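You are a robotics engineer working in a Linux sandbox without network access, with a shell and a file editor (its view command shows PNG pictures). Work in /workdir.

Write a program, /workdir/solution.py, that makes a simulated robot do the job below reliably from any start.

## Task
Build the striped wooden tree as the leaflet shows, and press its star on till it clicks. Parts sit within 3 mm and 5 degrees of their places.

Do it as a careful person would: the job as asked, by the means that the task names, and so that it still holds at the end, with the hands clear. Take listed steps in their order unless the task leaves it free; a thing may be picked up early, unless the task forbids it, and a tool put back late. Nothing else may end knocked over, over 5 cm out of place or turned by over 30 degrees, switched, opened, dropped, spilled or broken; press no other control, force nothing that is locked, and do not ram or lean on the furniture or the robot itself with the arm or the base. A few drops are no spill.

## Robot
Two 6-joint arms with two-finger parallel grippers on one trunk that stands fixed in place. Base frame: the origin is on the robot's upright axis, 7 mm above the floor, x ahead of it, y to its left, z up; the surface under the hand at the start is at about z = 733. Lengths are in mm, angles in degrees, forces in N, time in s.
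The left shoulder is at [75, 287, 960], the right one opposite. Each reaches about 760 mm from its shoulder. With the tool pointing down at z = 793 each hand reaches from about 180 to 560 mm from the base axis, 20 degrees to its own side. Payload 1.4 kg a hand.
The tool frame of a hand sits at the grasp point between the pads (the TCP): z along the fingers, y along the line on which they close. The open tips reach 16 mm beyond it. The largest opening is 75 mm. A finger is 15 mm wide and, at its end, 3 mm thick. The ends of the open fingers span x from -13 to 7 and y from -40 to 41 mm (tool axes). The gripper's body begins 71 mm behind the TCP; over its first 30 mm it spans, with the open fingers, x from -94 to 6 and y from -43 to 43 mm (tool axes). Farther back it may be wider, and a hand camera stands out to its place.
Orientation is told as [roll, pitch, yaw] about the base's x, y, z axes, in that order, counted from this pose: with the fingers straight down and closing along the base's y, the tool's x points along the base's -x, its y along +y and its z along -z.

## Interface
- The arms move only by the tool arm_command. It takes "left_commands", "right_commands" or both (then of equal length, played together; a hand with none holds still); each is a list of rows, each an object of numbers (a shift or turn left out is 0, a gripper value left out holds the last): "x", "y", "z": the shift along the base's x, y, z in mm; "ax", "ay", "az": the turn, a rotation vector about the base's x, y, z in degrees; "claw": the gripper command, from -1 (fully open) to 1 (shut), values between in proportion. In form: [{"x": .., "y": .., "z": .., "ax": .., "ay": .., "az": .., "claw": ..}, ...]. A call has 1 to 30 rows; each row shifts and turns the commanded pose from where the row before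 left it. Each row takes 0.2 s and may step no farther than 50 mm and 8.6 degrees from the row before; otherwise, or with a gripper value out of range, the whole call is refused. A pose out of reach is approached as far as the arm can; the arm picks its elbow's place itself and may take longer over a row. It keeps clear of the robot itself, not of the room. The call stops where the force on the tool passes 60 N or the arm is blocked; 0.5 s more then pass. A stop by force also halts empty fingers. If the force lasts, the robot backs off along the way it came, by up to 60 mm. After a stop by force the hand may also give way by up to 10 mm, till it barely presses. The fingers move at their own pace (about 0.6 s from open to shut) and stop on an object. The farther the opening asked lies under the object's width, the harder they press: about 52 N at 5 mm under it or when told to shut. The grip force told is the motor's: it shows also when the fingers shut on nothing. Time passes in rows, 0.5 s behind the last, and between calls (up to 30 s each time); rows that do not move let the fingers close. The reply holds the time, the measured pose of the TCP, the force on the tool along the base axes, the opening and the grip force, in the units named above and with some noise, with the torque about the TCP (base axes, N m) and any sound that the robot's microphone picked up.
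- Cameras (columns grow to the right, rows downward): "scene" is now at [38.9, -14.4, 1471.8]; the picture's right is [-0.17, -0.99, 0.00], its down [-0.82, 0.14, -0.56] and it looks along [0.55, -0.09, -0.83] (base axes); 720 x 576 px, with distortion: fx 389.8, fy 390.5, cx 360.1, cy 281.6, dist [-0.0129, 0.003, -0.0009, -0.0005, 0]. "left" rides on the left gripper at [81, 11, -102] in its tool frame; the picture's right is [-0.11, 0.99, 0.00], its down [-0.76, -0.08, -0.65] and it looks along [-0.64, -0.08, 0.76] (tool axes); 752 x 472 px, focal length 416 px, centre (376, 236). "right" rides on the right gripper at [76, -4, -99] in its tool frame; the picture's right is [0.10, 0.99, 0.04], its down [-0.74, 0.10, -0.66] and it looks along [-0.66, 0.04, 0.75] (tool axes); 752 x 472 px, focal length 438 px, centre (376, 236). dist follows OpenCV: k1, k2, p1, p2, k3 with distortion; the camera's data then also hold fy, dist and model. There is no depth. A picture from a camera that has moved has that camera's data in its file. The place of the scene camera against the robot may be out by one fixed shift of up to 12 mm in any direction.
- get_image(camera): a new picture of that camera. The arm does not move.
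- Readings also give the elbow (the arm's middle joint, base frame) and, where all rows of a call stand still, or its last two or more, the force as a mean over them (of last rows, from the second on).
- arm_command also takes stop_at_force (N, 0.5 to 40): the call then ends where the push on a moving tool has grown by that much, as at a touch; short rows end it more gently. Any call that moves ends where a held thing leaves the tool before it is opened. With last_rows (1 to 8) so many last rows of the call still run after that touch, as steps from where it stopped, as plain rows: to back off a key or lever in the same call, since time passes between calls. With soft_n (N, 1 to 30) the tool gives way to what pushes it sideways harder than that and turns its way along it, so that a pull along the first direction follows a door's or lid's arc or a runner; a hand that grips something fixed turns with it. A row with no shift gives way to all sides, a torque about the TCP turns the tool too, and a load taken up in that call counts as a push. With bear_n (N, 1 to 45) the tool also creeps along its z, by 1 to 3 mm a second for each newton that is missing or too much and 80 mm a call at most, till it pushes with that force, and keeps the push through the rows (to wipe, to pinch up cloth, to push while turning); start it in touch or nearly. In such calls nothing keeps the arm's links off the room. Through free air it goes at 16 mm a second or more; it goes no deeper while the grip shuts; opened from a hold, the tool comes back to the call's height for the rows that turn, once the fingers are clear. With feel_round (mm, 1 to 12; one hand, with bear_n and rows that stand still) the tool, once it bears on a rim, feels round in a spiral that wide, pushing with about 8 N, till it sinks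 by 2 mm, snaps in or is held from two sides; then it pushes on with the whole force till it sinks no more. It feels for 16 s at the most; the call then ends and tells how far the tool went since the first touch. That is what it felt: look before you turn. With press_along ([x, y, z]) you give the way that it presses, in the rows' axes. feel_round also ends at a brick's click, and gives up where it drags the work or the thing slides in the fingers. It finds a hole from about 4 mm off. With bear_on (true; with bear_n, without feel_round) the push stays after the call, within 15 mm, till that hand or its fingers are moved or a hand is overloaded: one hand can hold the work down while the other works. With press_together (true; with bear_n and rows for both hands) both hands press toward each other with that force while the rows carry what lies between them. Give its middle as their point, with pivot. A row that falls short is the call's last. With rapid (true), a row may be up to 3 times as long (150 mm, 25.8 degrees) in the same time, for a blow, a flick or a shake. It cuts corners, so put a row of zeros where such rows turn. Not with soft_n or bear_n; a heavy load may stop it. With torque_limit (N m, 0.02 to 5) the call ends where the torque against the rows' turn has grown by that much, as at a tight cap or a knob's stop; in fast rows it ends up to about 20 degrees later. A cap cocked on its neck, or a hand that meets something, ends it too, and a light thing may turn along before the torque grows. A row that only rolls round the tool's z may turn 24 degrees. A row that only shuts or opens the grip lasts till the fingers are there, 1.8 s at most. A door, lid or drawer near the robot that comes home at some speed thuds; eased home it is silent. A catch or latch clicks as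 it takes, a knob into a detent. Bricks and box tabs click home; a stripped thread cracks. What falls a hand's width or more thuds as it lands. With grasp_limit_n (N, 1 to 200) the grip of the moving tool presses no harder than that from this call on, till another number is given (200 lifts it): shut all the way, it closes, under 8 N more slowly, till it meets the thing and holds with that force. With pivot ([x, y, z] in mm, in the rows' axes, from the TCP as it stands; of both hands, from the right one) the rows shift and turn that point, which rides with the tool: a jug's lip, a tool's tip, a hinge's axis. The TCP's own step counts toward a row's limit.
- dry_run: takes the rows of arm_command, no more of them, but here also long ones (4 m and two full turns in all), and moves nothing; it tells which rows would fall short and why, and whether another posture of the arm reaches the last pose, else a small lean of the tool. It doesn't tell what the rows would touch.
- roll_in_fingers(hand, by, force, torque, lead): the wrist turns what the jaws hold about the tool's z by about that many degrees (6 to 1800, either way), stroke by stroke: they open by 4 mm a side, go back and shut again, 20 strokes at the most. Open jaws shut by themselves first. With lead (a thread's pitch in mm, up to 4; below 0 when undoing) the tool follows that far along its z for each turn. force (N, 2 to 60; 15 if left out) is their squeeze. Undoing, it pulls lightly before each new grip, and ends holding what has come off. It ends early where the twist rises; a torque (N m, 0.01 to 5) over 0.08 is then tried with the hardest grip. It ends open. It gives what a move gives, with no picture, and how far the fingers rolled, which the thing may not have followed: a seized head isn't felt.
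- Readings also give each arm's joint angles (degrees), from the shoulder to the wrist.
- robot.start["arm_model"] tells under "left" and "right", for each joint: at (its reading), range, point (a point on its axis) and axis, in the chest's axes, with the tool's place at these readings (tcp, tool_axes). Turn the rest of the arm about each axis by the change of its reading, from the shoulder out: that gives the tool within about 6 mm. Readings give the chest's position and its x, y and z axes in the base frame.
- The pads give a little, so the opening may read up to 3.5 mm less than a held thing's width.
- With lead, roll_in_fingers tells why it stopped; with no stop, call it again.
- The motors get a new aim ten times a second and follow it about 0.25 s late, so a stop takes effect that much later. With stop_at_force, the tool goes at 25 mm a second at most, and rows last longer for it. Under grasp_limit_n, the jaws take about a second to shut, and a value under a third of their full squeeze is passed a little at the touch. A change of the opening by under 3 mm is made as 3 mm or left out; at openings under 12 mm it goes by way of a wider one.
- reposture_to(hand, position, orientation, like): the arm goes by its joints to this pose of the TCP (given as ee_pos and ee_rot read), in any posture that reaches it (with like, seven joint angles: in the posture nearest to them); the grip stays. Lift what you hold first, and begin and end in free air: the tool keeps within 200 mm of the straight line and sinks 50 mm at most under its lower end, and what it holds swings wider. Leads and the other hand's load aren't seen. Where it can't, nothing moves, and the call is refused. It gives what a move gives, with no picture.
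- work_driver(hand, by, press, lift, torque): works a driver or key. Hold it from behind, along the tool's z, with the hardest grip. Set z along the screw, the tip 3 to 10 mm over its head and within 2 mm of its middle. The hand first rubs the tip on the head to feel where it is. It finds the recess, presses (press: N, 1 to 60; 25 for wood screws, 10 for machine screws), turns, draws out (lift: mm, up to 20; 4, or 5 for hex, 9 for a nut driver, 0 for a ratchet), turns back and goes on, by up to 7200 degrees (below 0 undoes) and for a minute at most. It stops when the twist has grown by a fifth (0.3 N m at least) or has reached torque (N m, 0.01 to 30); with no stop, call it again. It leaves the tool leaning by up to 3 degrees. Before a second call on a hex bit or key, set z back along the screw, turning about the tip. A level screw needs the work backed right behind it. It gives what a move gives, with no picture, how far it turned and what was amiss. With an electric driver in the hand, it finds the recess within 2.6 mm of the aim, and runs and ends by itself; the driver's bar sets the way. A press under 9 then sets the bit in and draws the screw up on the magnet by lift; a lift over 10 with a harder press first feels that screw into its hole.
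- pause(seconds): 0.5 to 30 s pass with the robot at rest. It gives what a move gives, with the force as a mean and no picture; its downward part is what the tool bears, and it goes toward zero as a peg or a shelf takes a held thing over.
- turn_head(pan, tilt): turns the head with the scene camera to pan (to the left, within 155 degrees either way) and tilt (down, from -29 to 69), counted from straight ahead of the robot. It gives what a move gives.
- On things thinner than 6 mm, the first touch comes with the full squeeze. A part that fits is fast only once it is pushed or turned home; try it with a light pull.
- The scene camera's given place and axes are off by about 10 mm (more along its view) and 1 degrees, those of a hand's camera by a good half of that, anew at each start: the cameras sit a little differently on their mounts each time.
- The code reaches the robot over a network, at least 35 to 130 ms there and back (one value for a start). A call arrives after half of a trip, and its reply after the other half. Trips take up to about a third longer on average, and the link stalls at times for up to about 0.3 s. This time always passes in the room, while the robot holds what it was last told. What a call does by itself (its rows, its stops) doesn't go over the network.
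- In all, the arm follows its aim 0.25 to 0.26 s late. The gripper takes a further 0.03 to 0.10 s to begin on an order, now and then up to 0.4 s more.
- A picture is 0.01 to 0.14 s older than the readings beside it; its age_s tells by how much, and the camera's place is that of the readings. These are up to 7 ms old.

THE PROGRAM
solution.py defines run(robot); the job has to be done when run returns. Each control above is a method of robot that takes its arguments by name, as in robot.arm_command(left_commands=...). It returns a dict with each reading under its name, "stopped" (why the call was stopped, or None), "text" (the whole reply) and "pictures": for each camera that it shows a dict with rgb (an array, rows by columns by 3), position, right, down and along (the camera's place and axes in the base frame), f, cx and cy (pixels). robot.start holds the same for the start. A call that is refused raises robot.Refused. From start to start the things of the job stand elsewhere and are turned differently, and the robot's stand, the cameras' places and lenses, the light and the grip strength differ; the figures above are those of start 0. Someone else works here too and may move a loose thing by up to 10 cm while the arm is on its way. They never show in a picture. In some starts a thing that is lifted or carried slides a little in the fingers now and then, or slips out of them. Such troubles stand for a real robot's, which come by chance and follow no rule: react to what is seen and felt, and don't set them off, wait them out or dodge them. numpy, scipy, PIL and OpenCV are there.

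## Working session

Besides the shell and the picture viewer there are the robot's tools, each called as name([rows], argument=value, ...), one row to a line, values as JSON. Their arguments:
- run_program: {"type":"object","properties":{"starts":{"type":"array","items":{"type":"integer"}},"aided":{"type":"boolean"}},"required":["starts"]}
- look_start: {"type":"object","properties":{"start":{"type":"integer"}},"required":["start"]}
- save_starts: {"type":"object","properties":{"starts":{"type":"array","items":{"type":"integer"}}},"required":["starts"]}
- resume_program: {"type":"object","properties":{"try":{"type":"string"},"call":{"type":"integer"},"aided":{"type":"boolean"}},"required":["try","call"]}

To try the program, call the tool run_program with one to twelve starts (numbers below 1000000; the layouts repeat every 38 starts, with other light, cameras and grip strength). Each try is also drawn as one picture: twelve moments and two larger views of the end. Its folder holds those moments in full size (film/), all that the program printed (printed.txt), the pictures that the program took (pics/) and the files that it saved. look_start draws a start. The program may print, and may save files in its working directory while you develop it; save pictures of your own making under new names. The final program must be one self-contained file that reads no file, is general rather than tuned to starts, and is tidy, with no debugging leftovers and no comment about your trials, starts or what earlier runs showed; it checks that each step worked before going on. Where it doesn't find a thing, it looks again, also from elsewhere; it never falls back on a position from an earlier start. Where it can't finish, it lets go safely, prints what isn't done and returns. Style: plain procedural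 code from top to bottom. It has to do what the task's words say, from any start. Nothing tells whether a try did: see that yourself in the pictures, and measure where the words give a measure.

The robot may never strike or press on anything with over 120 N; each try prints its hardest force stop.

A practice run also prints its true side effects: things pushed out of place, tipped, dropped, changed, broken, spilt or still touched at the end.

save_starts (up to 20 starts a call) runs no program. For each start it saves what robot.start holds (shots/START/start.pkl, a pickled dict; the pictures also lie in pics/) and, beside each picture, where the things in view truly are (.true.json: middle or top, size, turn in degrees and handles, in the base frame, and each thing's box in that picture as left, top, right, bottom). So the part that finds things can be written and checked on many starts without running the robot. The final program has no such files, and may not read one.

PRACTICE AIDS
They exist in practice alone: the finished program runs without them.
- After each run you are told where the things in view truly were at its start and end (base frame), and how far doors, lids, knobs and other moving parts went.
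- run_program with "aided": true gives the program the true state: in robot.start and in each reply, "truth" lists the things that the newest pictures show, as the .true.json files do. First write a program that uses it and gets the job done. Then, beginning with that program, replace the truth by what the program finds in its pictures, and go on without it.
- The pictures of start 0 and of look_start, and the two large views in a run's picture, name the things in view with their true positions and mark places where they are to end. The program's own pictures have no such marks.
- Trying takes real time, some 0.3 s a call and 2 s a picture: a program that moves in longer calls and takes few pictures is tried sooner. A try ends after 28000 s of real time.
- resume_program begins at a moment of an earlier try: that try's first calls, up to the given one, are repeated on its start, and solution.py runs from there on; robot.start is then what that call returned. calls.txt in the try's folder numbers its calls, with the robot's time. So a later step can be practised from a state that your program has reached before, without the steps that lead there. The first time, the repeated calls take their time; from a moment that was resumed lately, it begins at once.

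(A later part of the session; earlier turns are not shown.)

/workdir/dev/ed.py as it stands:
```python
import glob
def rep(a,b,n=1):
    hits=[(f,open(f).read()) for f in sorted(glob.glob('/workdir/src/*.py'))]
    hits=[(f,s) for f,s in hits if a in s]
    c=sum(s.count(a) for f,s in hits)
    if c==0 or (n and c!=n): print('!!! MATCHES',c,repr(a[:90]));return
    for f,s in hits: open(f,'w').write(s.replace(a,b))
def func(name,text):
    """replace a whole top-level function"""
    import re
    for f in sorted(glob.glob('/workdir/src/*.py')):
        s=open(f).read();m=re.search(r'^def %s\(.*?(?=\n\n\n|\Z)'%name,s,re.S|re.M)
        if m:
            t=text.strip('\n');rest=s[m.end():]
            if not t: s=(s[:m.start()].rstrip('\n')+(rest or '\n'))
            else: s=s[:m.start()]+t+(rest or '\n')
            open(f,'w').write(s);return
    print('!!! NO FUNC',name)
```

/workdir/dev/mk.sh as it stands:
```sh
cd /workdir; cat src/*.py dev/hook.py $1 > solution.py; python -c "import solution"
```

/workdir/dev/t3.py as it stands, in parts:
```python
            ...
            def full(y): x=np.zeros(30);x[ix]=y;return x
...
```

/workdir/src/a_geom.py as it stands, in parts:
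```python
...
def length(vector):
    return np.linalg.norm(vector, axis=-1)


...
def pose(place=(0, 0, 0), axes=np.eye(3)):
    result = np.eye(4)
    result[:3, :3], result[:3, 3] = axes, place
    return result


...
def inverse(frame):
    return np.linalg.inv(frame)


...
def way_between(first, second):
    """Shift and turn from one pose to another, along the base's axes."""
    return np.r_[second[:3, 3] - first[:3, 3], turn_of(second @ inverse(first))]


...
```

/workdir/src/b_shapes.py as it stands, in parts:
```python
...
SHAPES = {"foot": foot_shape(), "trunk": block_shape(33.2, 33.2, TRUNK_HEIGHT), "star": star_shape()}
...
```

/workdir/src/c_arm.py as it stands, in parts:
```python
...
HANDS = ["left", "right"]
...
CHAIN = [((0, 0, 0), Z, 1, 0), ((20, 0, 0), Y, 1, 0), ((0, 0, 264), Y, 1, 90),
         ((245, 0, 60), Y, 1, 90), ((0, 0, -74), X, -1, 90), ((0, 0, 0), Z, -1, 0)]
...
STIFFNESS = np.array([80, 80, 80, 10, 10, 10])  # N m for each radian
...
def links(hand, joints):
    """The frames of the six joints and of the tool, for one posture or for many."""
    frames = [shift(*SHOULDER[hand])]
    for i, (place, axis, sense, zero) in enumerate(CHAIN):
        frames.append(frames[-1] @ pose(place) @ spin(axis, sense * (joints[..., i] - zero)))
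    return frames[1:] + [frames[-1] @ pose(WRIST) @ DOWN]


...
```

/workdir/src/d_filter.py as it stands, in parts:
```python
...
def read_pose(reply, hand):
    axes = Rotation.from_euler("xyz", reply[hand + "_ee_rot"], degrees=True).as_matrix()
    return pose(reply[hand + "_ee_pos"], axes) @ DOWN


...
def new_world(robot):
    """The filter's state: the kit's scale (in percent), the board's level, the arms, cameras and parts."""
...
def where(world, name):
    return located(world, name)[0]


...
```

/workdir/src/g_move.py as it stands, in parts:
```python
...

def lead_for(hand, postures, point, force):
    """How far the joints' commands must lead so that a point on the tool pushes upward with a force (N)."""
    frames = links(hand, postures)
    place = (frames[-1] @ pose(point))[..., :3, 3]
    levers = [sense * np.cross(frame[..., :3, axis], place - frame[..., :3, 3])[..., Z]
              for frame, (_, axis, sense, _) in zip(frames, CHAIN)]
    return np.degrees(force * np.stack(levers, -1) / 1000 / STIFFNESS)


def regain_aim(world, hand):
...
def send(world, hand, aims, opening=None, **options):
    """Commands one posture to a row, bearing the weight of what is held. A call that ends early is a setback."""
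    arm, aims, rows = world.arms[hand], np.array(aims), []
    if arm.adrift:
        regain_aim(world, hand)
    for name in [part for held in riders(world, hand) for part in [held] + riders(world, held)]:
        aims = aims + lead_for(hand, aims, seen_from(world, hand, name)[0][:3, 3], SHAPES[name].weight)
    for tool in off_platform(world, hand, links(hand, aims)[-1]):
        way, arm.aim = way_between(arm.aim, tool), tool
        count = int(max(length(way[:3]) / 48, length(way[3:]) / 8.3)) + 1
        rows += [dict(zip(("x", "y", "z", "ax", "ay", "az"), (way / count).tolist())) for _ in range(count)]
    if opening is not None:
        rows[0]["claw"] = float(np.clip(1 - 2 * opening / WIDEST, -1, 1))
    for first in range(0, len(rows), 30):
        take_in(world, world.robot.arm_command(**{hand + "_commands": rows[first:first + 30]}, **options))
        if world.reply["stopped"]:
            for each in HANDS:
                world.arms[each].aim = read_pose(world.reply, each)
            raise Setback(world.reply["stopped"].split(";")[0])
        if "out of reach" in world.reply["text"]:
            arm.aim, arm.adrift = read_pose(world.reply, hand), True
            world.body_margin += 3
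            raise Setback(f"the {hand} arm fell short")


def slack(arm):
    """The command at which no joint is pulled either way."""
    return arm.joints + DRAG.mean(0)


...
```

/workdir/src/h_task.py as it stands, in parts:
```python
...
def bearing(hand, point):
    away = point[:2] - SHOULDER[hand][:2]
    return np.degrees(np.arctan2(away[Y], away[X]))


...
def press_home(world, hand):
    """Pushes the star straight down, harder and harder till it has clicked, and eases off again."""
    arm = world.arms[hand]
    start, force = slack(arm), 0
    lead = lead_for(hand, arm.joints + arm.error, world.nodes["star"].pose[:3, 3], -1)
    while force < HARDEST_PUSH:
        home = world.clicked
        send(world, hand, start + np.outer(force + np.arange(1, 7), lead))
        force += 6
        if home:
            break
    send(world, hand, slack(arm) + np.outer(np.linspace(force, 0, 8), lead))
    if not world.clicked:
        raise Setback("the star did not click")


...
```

View /workdir/dev/a.png

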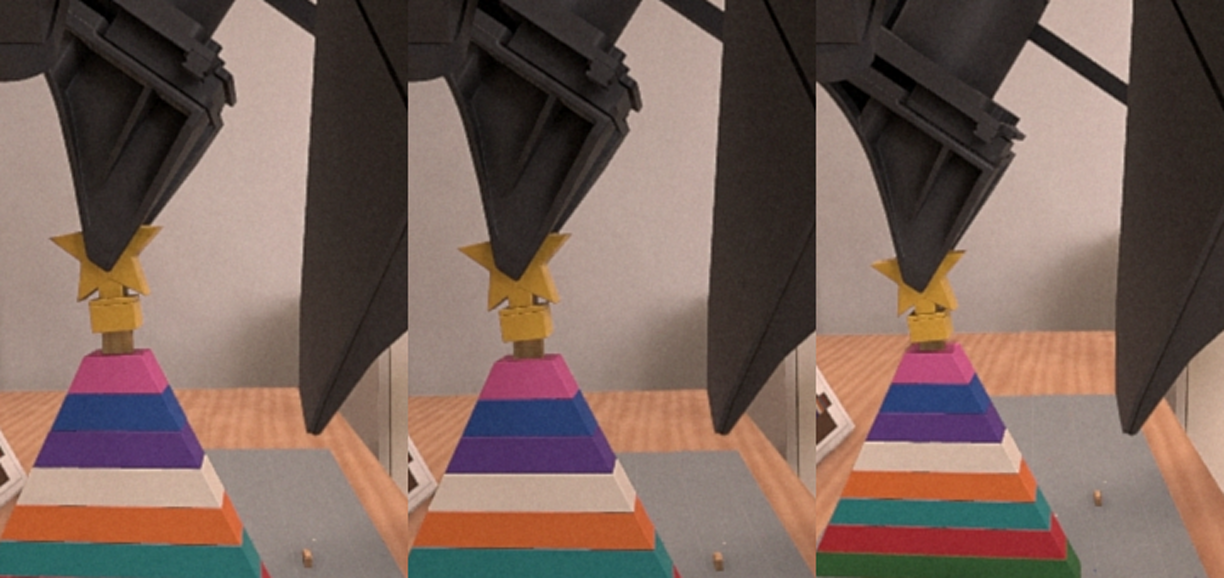

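```bash
cd /workdir && cat > /tmp/e.py <<'EOF'
exec(open('/workdir/dev/ed.py').read())
func('lead_for','''
def lead_for(hand, postures, point, force):
    """How far the joints' commands must lead so that a point on the tool pushes with a force (N, base axes)."""
    frames = links(hand, postures)
    place = (frames[-1] @ pose(point))[..., :3, 3]
    torques = [sense * (np.cross(frame[..., :3, axis], place - frame[..., :3, 3]) * force).sum(-1)
               for frame, (_, axis, sense, _) in zip(frames, CHAIN)]
    return np.degrees(np.stack(torques, -1) / 1000 / STIFFNESS)
''')
rep('[:3, 3], SHAPES[name].weight)','[:3, 3], [0, 0, SHAPES[name].weight])')
rep('world.nodes["star"].pose[:3, 3], -1)','world.nodes["star"].pose[:3, 3], [0, 0, -1])')
EOF
python /tmp/e.py; cat > dev/x_wig.py <<'EOF'
import glob
def _resume(robot):
    st = dict(robot.start); st['pictures'] = {h: robot.get_image(camera=h)['pictures'][h] for h in HANDS}; robot.start = st
    w = new_world(robot)
    for h in HANDS:
        key = min(_AIMS, key=lambda k: length(np.subtract(k[0], st[h + '_ee_pos']))); w.arms[h].aim = np.array(key[1])
    return w
def _run(robot):
    w = _resume(robot); h = min(HANDS, key=lambda h: w.arms[h].opening); arm = w.arms[h]; T0 = where(w, h)
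    point = inverse(T0)[:3, :3] @ [0, 0, -41 if arm.opening < 18 else -18]; s = ''
    for side, down in ((2, 4), (3, 4), (4, 5)):
        a = np.radians(bearing(h, T0[:3, 3]) + 180 + np.r_[0, np.arange(0, 361, 45)])
        F = np.c_[side * np.cos(a), side * np.sin(a), np.full(len(a), -down)]
        send(w, h, slack(arm) + lead_for(h, arm.joints, point, np.vstack([F, [0, 0, -down]])))
        s += '%s F%.0f ' % (way_between(T0, where(w, h))[:5], w.reply[h + '_force'][2])
    print(s)
EOF
python - <<'EOF' >> dev/x_wig.py
exec(open('/workdir/dev/load.py').read())
out=[]
for run,c in (('028_start230',795),('028_start230',730),('028_start256',409),('028_start240',252)):
    f=open('/workdir/runs/%s/rec.pkl'%run,'rb');L=[pickle.load(f) for _ in range(c+1)]
    for hand in HANDS:
        aim=read_pose(L[0][2],hand)
        for n,k,v in L:
            for r in k.get(hand+'_commands',[]):
                aim=pose(aim[:3,3]+[r['x'],r['y'],r['z']],Rotation.from_rotvec([r['ax'],r['ay'],r['az']],degrees=True).as_matrix()@aim[:3,:3])
            if v.get('stopped'): aim=read_pose(v,hand)
        out.append((L[-1][2][hand+'_ee_pos'],aim.tolist()))
print('_AIMS =',out)
EOF
sh dev/mk.sh dev/x_wig.py
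```

```text
(no output)
```

resume_program(try="028_start230", call=795)

```text
start 230: the program ran to its end; ended at 1228 s after 5 calls; force stops 0; side effects: st star is still touched; picture: runs/029_start230/film.png
truly, at the start (base frame, mm): tree foot middle [582.0, -70.0, 836.0], turned 172.0 degrees; tree trunk middle [404.0, -91.0, 751.0], turned -107.0 degrees; green tree slat middle [444.0, 98.0, 748.0], turned 92.0 degrees; red tree slat middle [630.0, -275.0, 748.0], turned 106.0 degrees; teal tree slat middle [519.0, -233.0, 748.0], turned -14.0 degrees; orange tree slat middle [384.0, 27.0, 748.0], turned 88.0 degrees; cream tree slat middle [611.0, 138.0, 748.0], turned 116.0 degrees; purple tree slat middle [425.0, -343.0, 748.0], turned -109.0 degrees; blue tree slat middle [361.0, 181.0, 748.0], turned -47.0 degrees; pink tree slat middle [549.0, -426.0, 748.0], turned -41.0 degrees; tree star middle [421.0, -191.0, 771.0], turned 103.0 degrees; tree parts board middle [500.0, -119.0, 740.0], turned -90.0 degrees
truly, at the end (base frame, mm): tree foot middle [528.0, -52.0, 836.0], turned 174.0 degrees; tree trunk middle [527.0, -53.0, 774.0], turned 175.0 degrees; green tree slat middle [527.0, -52.0, 794.0], turned -5.0 degrees; red tree slat middle [527.0, -52.0, 811.0], turned 175.0 degrees; teal tree slat middle [527.0, -52.0, 828.0], turned -5.0 degrees; orange tree slat middle [527.0, -52.0, 845.0], turned -5.0 degrees; cream tree slat middle [527.0, -52.0, 861.0], turned 175.0 degrees; purple tree slat middle [528.0, -52.0, 878.0], turned 175.0 degrees; blue tree slat middle [528.0, -52.0, 895.0], turned -5.0 degrees; pink tree slat middle [528.0, -52.0, 912.0], turned -5.0 degrees; tree star middle [531.0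, -49.0, 957.0], turned -6.0 degrees; tree parts board middle [500.0, -119.0, 740.0], turned -90.0 degrees; tree leaflet middle [802.0, -195.0, 866.0], turned -97.0 degrees; painted t-shirt middle [687.0, 450.0, 765.0], its own corners (two of the hem, then the upper outer ends) [[766.0, 454.0, 735.0], [694.0, 446.0, 735.0], [638.0, 549.0, 735.0], [741.0, 373.0, 735.0]], the middle of its top edge [603.0, 473.0, 738.0], 20% lying open
[-0.9 -0.9 -3.3 -1.   1.5] F-1 [ 0.6 -0.5 -3.5 -1.5  2.1] F-0 [ 0.9  1.1 -3.8 -2.   2.9] F0
```

resume_program(try="028_start256", call=409)

```text
start 256: the program ran to its end; ended at 692 s after 5 calls; force stops 0; side effects: st purple is still touched; picture: runs/030_start256/film.png
truly, at the start (base frame, mm): tree foot middle [557.0, 41.0, 846.0], turned -102.0 degrees; tree trunk middle [424.0, -11.0, 760.0], turned 175.0 degrees; green tree slat middle [495.0, 257.0, 756.0], turned 96.0 degrees; red tree slat middle [424.0, -239.0, 756.0], turned 72.0 degrees; teal tree slat middle [310.0, -213.0, 756.0], turned -96.0 degrees; orange tree slat middle [324.0, 54.0, 756.0], turned -98.0 degrees; cream tree slat middle [349.0, 178.0, 756.0], turned -102.0 degrees; purple tree slat middle [348.0, -239.0, 756.0], turned 91.0 degrees; blue tree slat middle [430.0, 217.0, 756.0], turned -6.0 degrees; pink tree slat middle [588.0, -183.0, 756.0], turned -159.0 degrees; tree star middle [374.0, -69.0, 780.0], turned 88.0 degrees; tree parts board middle [459.0, 22.0, 749.0], turned -92.0 degrees
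truly, at the end (base frame, mm): tree foot middle [450.0, 80.0, 846.0], turned 178.0 degrees; tree trunk middle [450.0, 80.0, 783.0], turned 178.0 degrees; green tree slat middle [450.0, 80.0, 803.0], turned 176.0 degrees; red tree slat middle [450.0, 80.0, 821.0], turned 0.0 degrees; teal tree slat middle [450.0, 79.0, 838.0], turned -3.0 degrees; orange tree slat middle [450.0, 79.0, 855.0], turned 177.0 degrees; cream tree slat middle [450.0, 79.0, 872.0], turned 178.0 degrees; purple tree slat middle [450.0, 80.0, 941.0], turned -2.0 degrees; blue tree slat middle [430.0, 217.0, 756.0], turned -6.0 degrees; pink tree slat middle [587.0, -183.0, 756.0], turned -159.0 degrees; tree star middle [374.0, -69.0, 780.0], turned 88.0 degrees; tree parts board middle [459.0, 22.0, 749.0], turned -92.0 degrees; tree leaflet middle [768.0, 37.0, 875.0], turned -94.0 degrees; painted t-shirt middle [664.0, 585.0, 774.0], its own corners (two of the hem, then the upper outer ends) [[744.0, 586.0, 743.0], [671.0, 581.0, 743.0], [619.0, 685.0, 743.0], [716.0, 506.0, 743.0]], the middle of its top edge [582.0, 611.0, 747.0], 20% lying open
[-4.9 -2.8 -7.2 -1.3  2.1] F-2 [ -3.4  -1.6 -10.2  -0.9   2.8] F-1 [ -2.5  -2.8 -12.4  -1.5   3.2] F1
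```

```bash
cd /workdir && sh dev/mk.sh && wc -l src/*.py && cat dev/mk.sh && cat src/h_task.py
```

```text
  105 src/a_geom.py
   75 src/b_shapes.py
   97 src/c_arm.py
  163 src/d_filter.py
  497 src/e_vision.py
  146 src/f_plan.py
  238 src/f_qgrasp.py
  148 src/g_move.py
  476 src/h_task.py
 1945 total
cd /workdir; cat src/*.py dev/hook.py $1 > solution.py; python -c "import solution"


# ---------------------------------------------------------------- looking

DISTINCT_FIRST = ["green", "teal", "blue", "purple", "red", "pink", "star", "orange", "foot", "trunk", "cream"]


def look(world, camera):
    """Takes a picture and corrects the state by every part in it; view.seen tells which were as expected."""
    view = take_view(world, camera)
    if view is None:
        raise Setback(f"the {camera} camera doesn't see the board")
    names = [name for name in DISTINCT_FIRST if name in known_parts(world)]
    view.seen = {name: follow(world, view, name) for name in names}
    if any(view.seen.values()):
        view.seen.update({name: follow(world, view, name) for name in names if view.seen[name] is False})
    if any(view.seen[name] for name in riders(world, "foot")):
        view.seen["foot"] = True
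    return view


def look_from(world, hand, posture):
    go(world, hand, posture, WIDEST)
    send(world, hand, [slack(world.arms[hand])])
    return look(world, hand)


def look_at(world, hand, name):
    """Makes sure of a loose part's place with a hand's camera, also if it was moved a little."""
    loosen(world, name, [3, 3, 0.3, 0, 0, 3])
    if name in world.doubted:
        forget(world, name)
    view = look(world, hand)
    if view.seen.get(name, False) is False and not search(world, view, name):
        forget(world, name)
        raise Setback(f"the {name} part is not where it was")


def forget(world, name):
    """A part has to be found anew; the foot is kept clear of at its old place till then."""
    world.missing.add(name)
    if name != "foot":
        world.nodes[name].parent = world.nodes[name].pose = None


def find_missing(world, view):
    for name in DISTINCT_FIRST:
        if name in world.missing and name != world.offered:
            search(world, view, name)
    if world.peg is None and world.calibrated and "star" not in world.missing:
        world.peg = inverse(world.board) @ where(world, "star")


def sits_on_tree(world, view, name):
    """Whether a part shows in its place on the post. It is then part of the tree, the star only once it has clicked."""
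    perched = name == "star" and not world.clicked
    assume(world, name, "foot", shift(z=seat_of(world, name) + 6 * perched), [0.5, 0.5, 1 + 3 * perched, 0.7, 0.7, 2.5])
    if not follow(world, view, name):
        forget(world, name)
        return False
    world.missing.discard(name)
    if perched:
        hand_over(world, name, None)
    return True


def rest(world, hand):
    go(world, hand, REST[hand])
    if world.arms[hand].opening < WIDEST - 3:
        set_fingers(world, hand, WIDEST)


def survey(world):
    """Looks over the table with the empty hands out of the way, and finds the parts that were moved."""
    for hand in sorted(HANDS, key=lambda hand: -strides(world.arms[hand].joints, REST[hand])):
        if not riders(world, hand):
            rest(world, hand)
    view = look(world, "scene")
    moved = [name for name in riders(world, None) if view.seen[name] is False]
    if "foot" in moved or world.stand is None:
        find_board(world, view)
    for name in moved:
        search(world, view, name)
    find_missing(world, view)


def bearing(hand, point):
    away = point[:2] - SHOULDER[hand][:2]
    return np.degrees(np.arctan2(away[Y], away[X]))


def look_over(world, hand, point, turn=0, tilt=0):
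    """A picture of a spot on the table from well above it."""
    distance = 420 if "foot" in world.missing else 300
    return look_from(world, hand, viewpoint(
        world, hand, np.r_[point[:2], world.level], bearing(hand, point) + turn, tilt, distance, 35, 90))


def side_view(world, hand, target):
    """A posture in which a hand's camera sees a point at the tree from that hand's side."""
    heading = (yaw_of(where(world, "foot")) + 90) % 180 - 180 * (hand == "left")
    return viewpoint(world, hand, target, heading, 40, 280, -15, 48)


def inspect_tree(world, name):
    """Sees from either side whether a part that was last known over the post has come to sit on it."""
    for hand in HANDS:
        with contextlib.suppress(Setback):
            rest(world, OTHER[hand])
            target = where(world, "foot")[:3, 3] + [0, 0, seat_of(world, name) / 2 + 100]
            if sits_on_tree(world, look_from(world, hand, side_view(world, hand, target)), name):
                break
    world.offered = None


def scan(world, name):
    """Looks for a part all over the board and round it with the hands' cameras."""
    spots = carried(world.board, grid((130, -110), (0, -190, -380, 190, 380), [0]))
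    for spot in spots:
        hand = HANDS[int(spot[Y] < 0)]
        with contextlib.suppress(Setback):
            rest(world, OTHER[hand])
            find_missing(world, look_over(world, hand, spot, tilt=-10))
        if name not in world.missing:
            return
    world.setbacks += 4
    world.offered = name if name == next_part(world) else None
    raise Setback(f"the {name} part can't be found")


def calibrate(world):
    """Shows the parts to each hand's camera from several sides, so that the filter learns the arms' errors."""
    for hand in HANDS:
        places = np.array([where(world, name)[:2, 3] for name in known_parts(world)])
        nearest = places[length(places - SHOULDER[hand][:2] * [1, 0.6] - [330, 0]).argsort()[:4]]
        for point, turn, tilt in zip(nearest, (0, 50, -50, 0), (-10, -5, -5, 15)):
            find_missing(world, look_over(world, hand, (point + nearest.mean(0)) / 2, turn, tilt))
        rest(world, hand)
    world.calibrated = True


# ---------------------------------------------------------------- taking and putting down

def approach(world, hand, name, grasp, opening):
    """Brings the tool, step by step and looking each time, to a pose on a loose part."""
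    middle = middle_of(world, name, where(world, name))
    heading = yaw_of(where(world, name) @ grasp @ DOWN)
    go(world, hand, viewpoint(world, hand, middle, heading, 0, 240 + SHAPES[name].size[Z] / 2), WIDEST)
    send(world, hand, [slack(world.arms[hand])])
    for close in (False, True):
        planned = where(world, name)
        look_at(world, hand, name)
        tool = where(world, name) @ grasp
        if abs(way_between(planned, where(world, name))).max() > 10:
            raise Setback(f"the {name} part lies elsewhere than was thought")
        if close:
            slide(world, hand, shift(z=1) @ tool)
        else:
            go(world, hand, readings_for(world, hand, backed_off(tool)), opening)
    loosen(world, name, [2, 2, 0.3, 0, 0, 1])
    if look(world, hand).seen[name] is False:
        back_off(world, hand)
        raise Setback(f"the {name} part is not at the fingers")
    settle(world, hand, hand, where(world, name) @ grasp, [1.5, 1.5, 2, 2, 2, 2])


def pick(world, plan):
    """Takes a part and lifts it."""
    hand, name = plan.hand, plan.name
    approach(world, hand, name, plan.grasp, plan.opening)
    set_fingers(world, hand, 0)
    if not -5 < world.arms[hand].opening - plan.width < 10:
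        set_fingers(world, hand, max(plan.opening, world.arms[hand].opening + 10))
        back_off(world, hand)
        raise Setback(f"the fingers did not close on the {name} part")
    hand_over(world, name, hand)
    centre_in_fingers(world, name)
    world.offered, world.offers = None, 0
    slide(world, hand, shift(z=50) @ where(world, hand))
    if not check_hold(world, hand, name):
        world.offers = MOST_OFFERS


def centre_in_fingers(world, name):
    """Closing pads turn a part's faces flat against them and push it to their middle."""
    node = world.nodes[name]
    across = node.pose[:3, abs(node.pose[Y, :3]).argmax()]
    squaring = Rotation.align_vectors([[0, np.sign(across[Y]), 0]], [across])[0].as_matrix()
    squared = shift(z=8) @ pose(axes=squaring) @ shift(z=-8) @ node.pose
    centred = shift(y=-middle_of(world, name, squared)[Y]) @ squared
    assume(world, name, node.parent, centred, [2.5, 0.7, 2, 1, 3, 1.3])


def check_hold(world, hand, name):
    """Sees that a part is still in the fingers, and tells whether it is clear how it sits there."""
    loosen(world, name, [1.5, 0.2, 1.5, 0.3, 2, 0.3], where(world, hand))
    view = look(world, hand)
    if world.arms[hand].opening < 2:
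        raise Setback(f"the {name} part has slipped from the fingers")
    if not view.seen[name]:
        loosen(world, name, [7, 2, 7, 5, 10, 5], where(world, hand))
        view.seen[name] = follow(world, view, name)
    return view.seen[name] is not False


def let_go(world, hand, name, gap=20):
    """Opens the fingers and backs away; a finger that lies under the part is first drawn out lengthwise."""
    opening = clear_opening(world, name, inverse(world.nodes[name].pose), gap)
    hand_over(world, name, None)
    set_fingers(world, hand, max(opening, world.arms[hand].opening + gap))
    if abs(where(world, hand)[Z, Y]) > 0.5:
        slide(world, hand, where(world, hand) @ shift(z=-25), 5)
    back_off(world, hand)


def put_down(world, hand, name, places):
    """Sets the held part down at the best of the places."""
    costs, poses = setting_down(world, hand, name, inverse(world.nodes[name].pose)[None], *places)
    if not np.isfinite(costs[0]):
        raise Setback(f"the {name} part can't be set down")
    go(world, hand, readings_for(world, hand, shift(z=45) @ poses[0] @ inverse(world.nodes[name].pose)))
    sure = check_hold(world, hand, name)
    slide(world, hand, poses[0] @ inverse(world.nodes[name].pose), 8)
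    settle(world, hand, name, poses[0], [8, 8, 2, 3, 3, 5])
    frame = where(world, name)
    let_go(world, hand, name, 14)
    lay(world, name, shift(*frame[:2, 3], world.level) @ spin(Z, yaw_of(frame)))
    if tilt_of(poses[0]) > 1 or not sure:
        forget(world, name)


def move(world, name, most=np.inf):
    """Moves a part to a better place, if that can be done at no more than the given cost."""
    places = places_for(world, name)
    plan = len(places[0]) and moving_grasp(world, name, places)
    if not plan or plan.cost > most:
        return False
    pick(world, plan)
    put_down(world, plan.hand, name, places)
    return True


def drag(world, name):
    """Draws a part that no grasp reaches over a free stretch, with the shut fingertips on its top."""
    frame = where(world, name)
    ways = [way for way in 70 * unit(free_places(world, name)[:, :2, 3] - frame[:2, 3])
            if free_room(world, name, shift(*np.outer(way, (0.3, 0.6, 0.9, 1.2))) @ frame)[0].min() > 10]
    if not ways or (name == "star" and upright(world, name)):
        return False
    top = np.r_[middle_of(world, name, frame)[:2], carried(frame, SHAPES[name].corners * world.scale)[:, Z].max() + 3]
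    hand, way = HANDS[int(top[Y] < 0)], shift(*ways[0])
    turn, pitch, roll = grid(range(-45, 46, 15), range(-30, 66, 5), range(-105, 106, 15)).T
    tools = pose(top) @ spin(Z, bearing(hand, top) + turn) @ spin(Y, -pitch) @ spin(Z, roll) @ DOWN @ shift(z=-17)
    costs = reaching(world, hand, name, tools, 0) + reaching(world, hand, name, way @ tools, 0) + abs(pitch) / 40
    if not np.isfinite(costs.min()):
        return False
    approach(world, hand, name, inverse(frame) @ tools[costs.argmin()], 0)
    pressing = shift(z=-18) @ tools[costs.argmin()]
    slide(world, hand, pressing)
    slide(world, hand, way @ pressing, 6, start=pressing)
    back_off(world, hand)
    forget(world, name)
    return True


def make_way(world, name):
    """Gets a part to where it can be taken: by moving it, or else a neighbour that is in the way."""
    distances = {other: length(where(world, other)[:2, 3] - where(world, name)[:2, 3]) for other in riders(world, None)}
    neighbours = [other for other in sorted(distances, key=distances.get)[1:] if distances[other] < 200]
    if not (move(world, name) or drag(world, name)
            or any(move(world, other, most) for most in (HOPELESS, np.inf) for other in neighbours)):
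        raise Setback(f"the {name} part lies where it can't be taken")


# ---------------------------------------------------------------- building

def watch_post(world, hand, name):
    """Brings the other hand's camera to where it sees the held part and the top of the post."""
    world.offered = name
    ahead = (where(world, name) - where(world, hand))[:3, 3] * [0.4, 0.4, 0]
    target = where(world, "foot")[:3, 3] + ahead + [0, 0, POST_TOP * world.scale]
    go(world, OTHER[hand], side_view(world, OTHER[hand], target))


def over_post(world, name, height):
    """The pose of a held part in line with the post, at a height above the foot's underside."""
    foot = where(world, "foot")
    return foot @ shift(z=height) @ spin(Z, 180 * (foot[:3, X] @ where(world, name)[:3, X] < 0))


def on_post(world, name):
    place = seen_from(world, "foot", name)[0][:3, 3]
    return max(length(place[:2]), 2) < min(POST_TOP * world.scale - place[Z], 6)


def watch(world, hand, name):
    """Measures the held part against the post with both hands' cameras."""
    loosen(world, "foot", [1, 1, 0.1, 0, 0, 1])
    sure = check_hold(world, hand, name)
    view = look(world, OTHER[hand])
    if not view.seen["foot"]:
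        raise Setback("the foot is not where it was")
    if not (sure or view.seen[name]):
        raise Setback(f"the {name} part does not sit in the fingers as it should")


def shoulder_turn(world, hand, drop):
    """The turn of the shoulder alone that lowers a held part; at the post's height it goes straight down."""
    return np.eye(6)[1] * np.degrees(drop / (length(where(world, "foot")[:2, 3] - SHOULDER[hand][:2]) - 20))


def poised(world, hand, name):
    """The pose of a held part just over the post, leaning so that the dip makes it level."""
    goal = over_post(world, name, POST_TOP * world.scale + POISE)
    outward = spin(Z, bearing(hand, goal[:3, 3]) - yaw_of(goal))
    return goal @ outward @ spin(Y, -shoulder_turn(world, hand, POISE + DIP)[1]) @ inverse(outward)


def line_up(world, hand, name):
    """Brings the held part's hole just over the post."""
    top, grasp = POST_TOP * world.scale, inverse(world.nodes[name].pose)
    way = 180 * threading(world, hand, name, grasp[None]).argmin()
    go(world, hand, readings_for(world, hand, where(world, "foot") @ shift(z=top + HOVER) @ spin(Z, way) @ grasp))
    watch_post(world, hand, name)
    for _ in range(8):
        watch(world, hand, name)
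        goal = poised(world, hand, name)
        miss = way_between(where(world, name), goal)
        if length(miss[:2]) < 1.1 and abs(miss[Z]) < 5 and abs(miss[3:]).max() < 2:
            return
        if length(miss[:3]) > 8:
            slide(world, hand, goal @ inverse(world.nodes[name].pose), 8)
        settle(world, hand, name, goal, [0.6, 0.6, 3.5, 1.2, 1.2, 1.2])
    raise Setback(f"the {name} part does not come in line with the post")


def dip(world, hand, name):
    """Lowers the held part onto the top of the post."""
    for _ in range(6):
        drop = seen_from(world, "foot", name)[0][Z, 3] - POST_TOP * world.scale + DIP
        if drop < 2:
            break
        push_joints(world, hand, shoulder_turn(world, hand, min(drop, 12)))


def lead_down(world, hand, name):
    """Leads the held part down the post as far as the hand can follow, or till it binds; let go, it slides on."""
    grasp = inverse(world.nodes[name].pose)
    with contextlib.suppress(Setback):
        slide(world, hand, over_post(world, name, lowest_hold(world, hand, name, grasp) + 1) @ grasp, 10,
              stop_at_force=BINDING_PUSH)


def press_home(world, hand):
    """Pushes the star straight down, harder and harder till it has clicked, and eases off again."""
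    arm = world.arms[hand]
    start, force = slack(arm), 0
    lead = lead_for(hand, arm.joints + arm.error, world.nodes["star"].pose[:3, 3], [0, 0, -1])
    while force < HARDEST_PUSH:
        home = world.clicked
        send(world, hand, start + np.outer(force + np.arange(1, 7), lead))
        force += 6
        if home:
            break
    send(world, hand, slack(arm) + np.outer(np.linspace(force, 0, 8), lead))
    if not world.clicked:
        raise Setback("the star did not click")


def thread(world, hand, name):
    """Puts the held part onto the post and leads it down, or presses it home if it is the star."""
    world.offers += 1
    if on_post(world, name):
        watch_post(world, hand, name)
    else:
        line_up(world, hand, name)
    dip(world, hand, name)
    watch(world, hand, name)
    if not on_post(world, name):
        raise Setback(f"the {name} part did not go onto the post")
    if name == "star":
        press_home(world, hand)
    else:
        lead_down(world, hand, name)
    let_go(world, hand, name)
    forget(world, name)
    loosen(world, "foot", [3, 3, 0.1, 0, 0, 3])
    if not any(sits_on_tree(world, look(world, camera), name) for camera in (OTHER[hand], hand)):
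        raise Setback(f"the {name} part does not show in its place")


def advance(world, name):
    """Does the next step toward getting a part onto the tree, whichever that is."""
    for hand in HANDS:
        for held in riders(world, hand):
            if (held == name and world.offers < MOST_OFFERS
                    and np.isfinite(threading(world, hand, name, inverse(world.nodes[name].pose)[None]).min())):
                return thread(world, hand, name)
            return put_down(world, hand, held, places_for(world, held))
    if "foot" in world.missing:
        return scan(world, "foot")
    if not world.calibrated:
        return calibrate(world)
    if name in world.missing and name == world.offered:
        return inspect_tree(world, name)
    if name in world.missing or (world.missing and world.stand is None and not world.setbacks):
        return scan(world, min(world.missing, key=ORDER.index))
    if world.stand is None or abs(way_between(world.stand, where(world, "foot"))[:2]).max() > 35:
        move(world, "foot", effort_after(world, "foot", where(world, "foot")) - 10)
        world.stand = where(world, "foot")
        return None
    plan = direct_grasp(world, name)
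    return pick(world, plan) if plan else make_way(world, name)


def note_losses(world):
    """What has slipped from the fingers has to be found again."""
    for hand in HANDS:
        for name in riders(world, hand):
            send(world, hand, [slack(world.arms[hand])])
            if world.arms[hand].opening < 2:
                frame = where(world, name)
                lay(world, name, shift(*frame[:2, 3], world.level) @ spin(Z, yaw_of(frame)))
                forget(world, name)


def raise_arms(world):
    for hand in HANDS:
        raised = joints_for(hand, shift(z=50) @ world.arms[hand].aim)
        glide(world, hand, [np.clip(raised, LOWEST + 4, HIGHEST - 4), REST[hand]], 50)


def add_part(world, name):
    """Works till a part is on the tree, and tells whether it is."""
    world.setbacks, world.body_margin, steps = 0, BODY_MARGIN, 0
    while steps < MOST_STEPS and world.setbacks < MOST_SETBACKS:
        steps += 1
        try:
            if world.board is None:
                raise_arms(world)
            if world.setbacks:
                note_losses(world)
            if world.setbacks or not any(riders(world, hand) for hand in HANDS):
                survey(world)
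            if next_part(world) == name:
                advance(world, name)
        except (Setback, world.robot.Refused) as setback:
            print(f"Trying again: {setback}")
            world.setbacks += 1
        if next_part(world) != name:
            return True
    return False


def stand_clear(world):
    """Sets down what is still held and takes the hands away."""
    for hand in HANDS:
        for name in riders(world, hand):
            with contextlib.suppress(Setback):
                if not on_post(world, name) or name == "foot":
                    put_down(world, hand, name, places_for(world, name))
        with contextlib.suppress(Setback):
            for name in riders(world, hand):
                let_go(world, hand, name)
            rest(world, hand)


def run(robot):
    world = new_world(robot)
    finished = all(add_part(world, name) for name in ORDER)
    if world.board is not None:
        stand_clear(world)
    if finished:
        print("The tree is built and its star has clicked on.")
    else:
        print("Not done; not on the tree:", ", ".join(ORDER[ORDER.index(next_part(world)):]))
```

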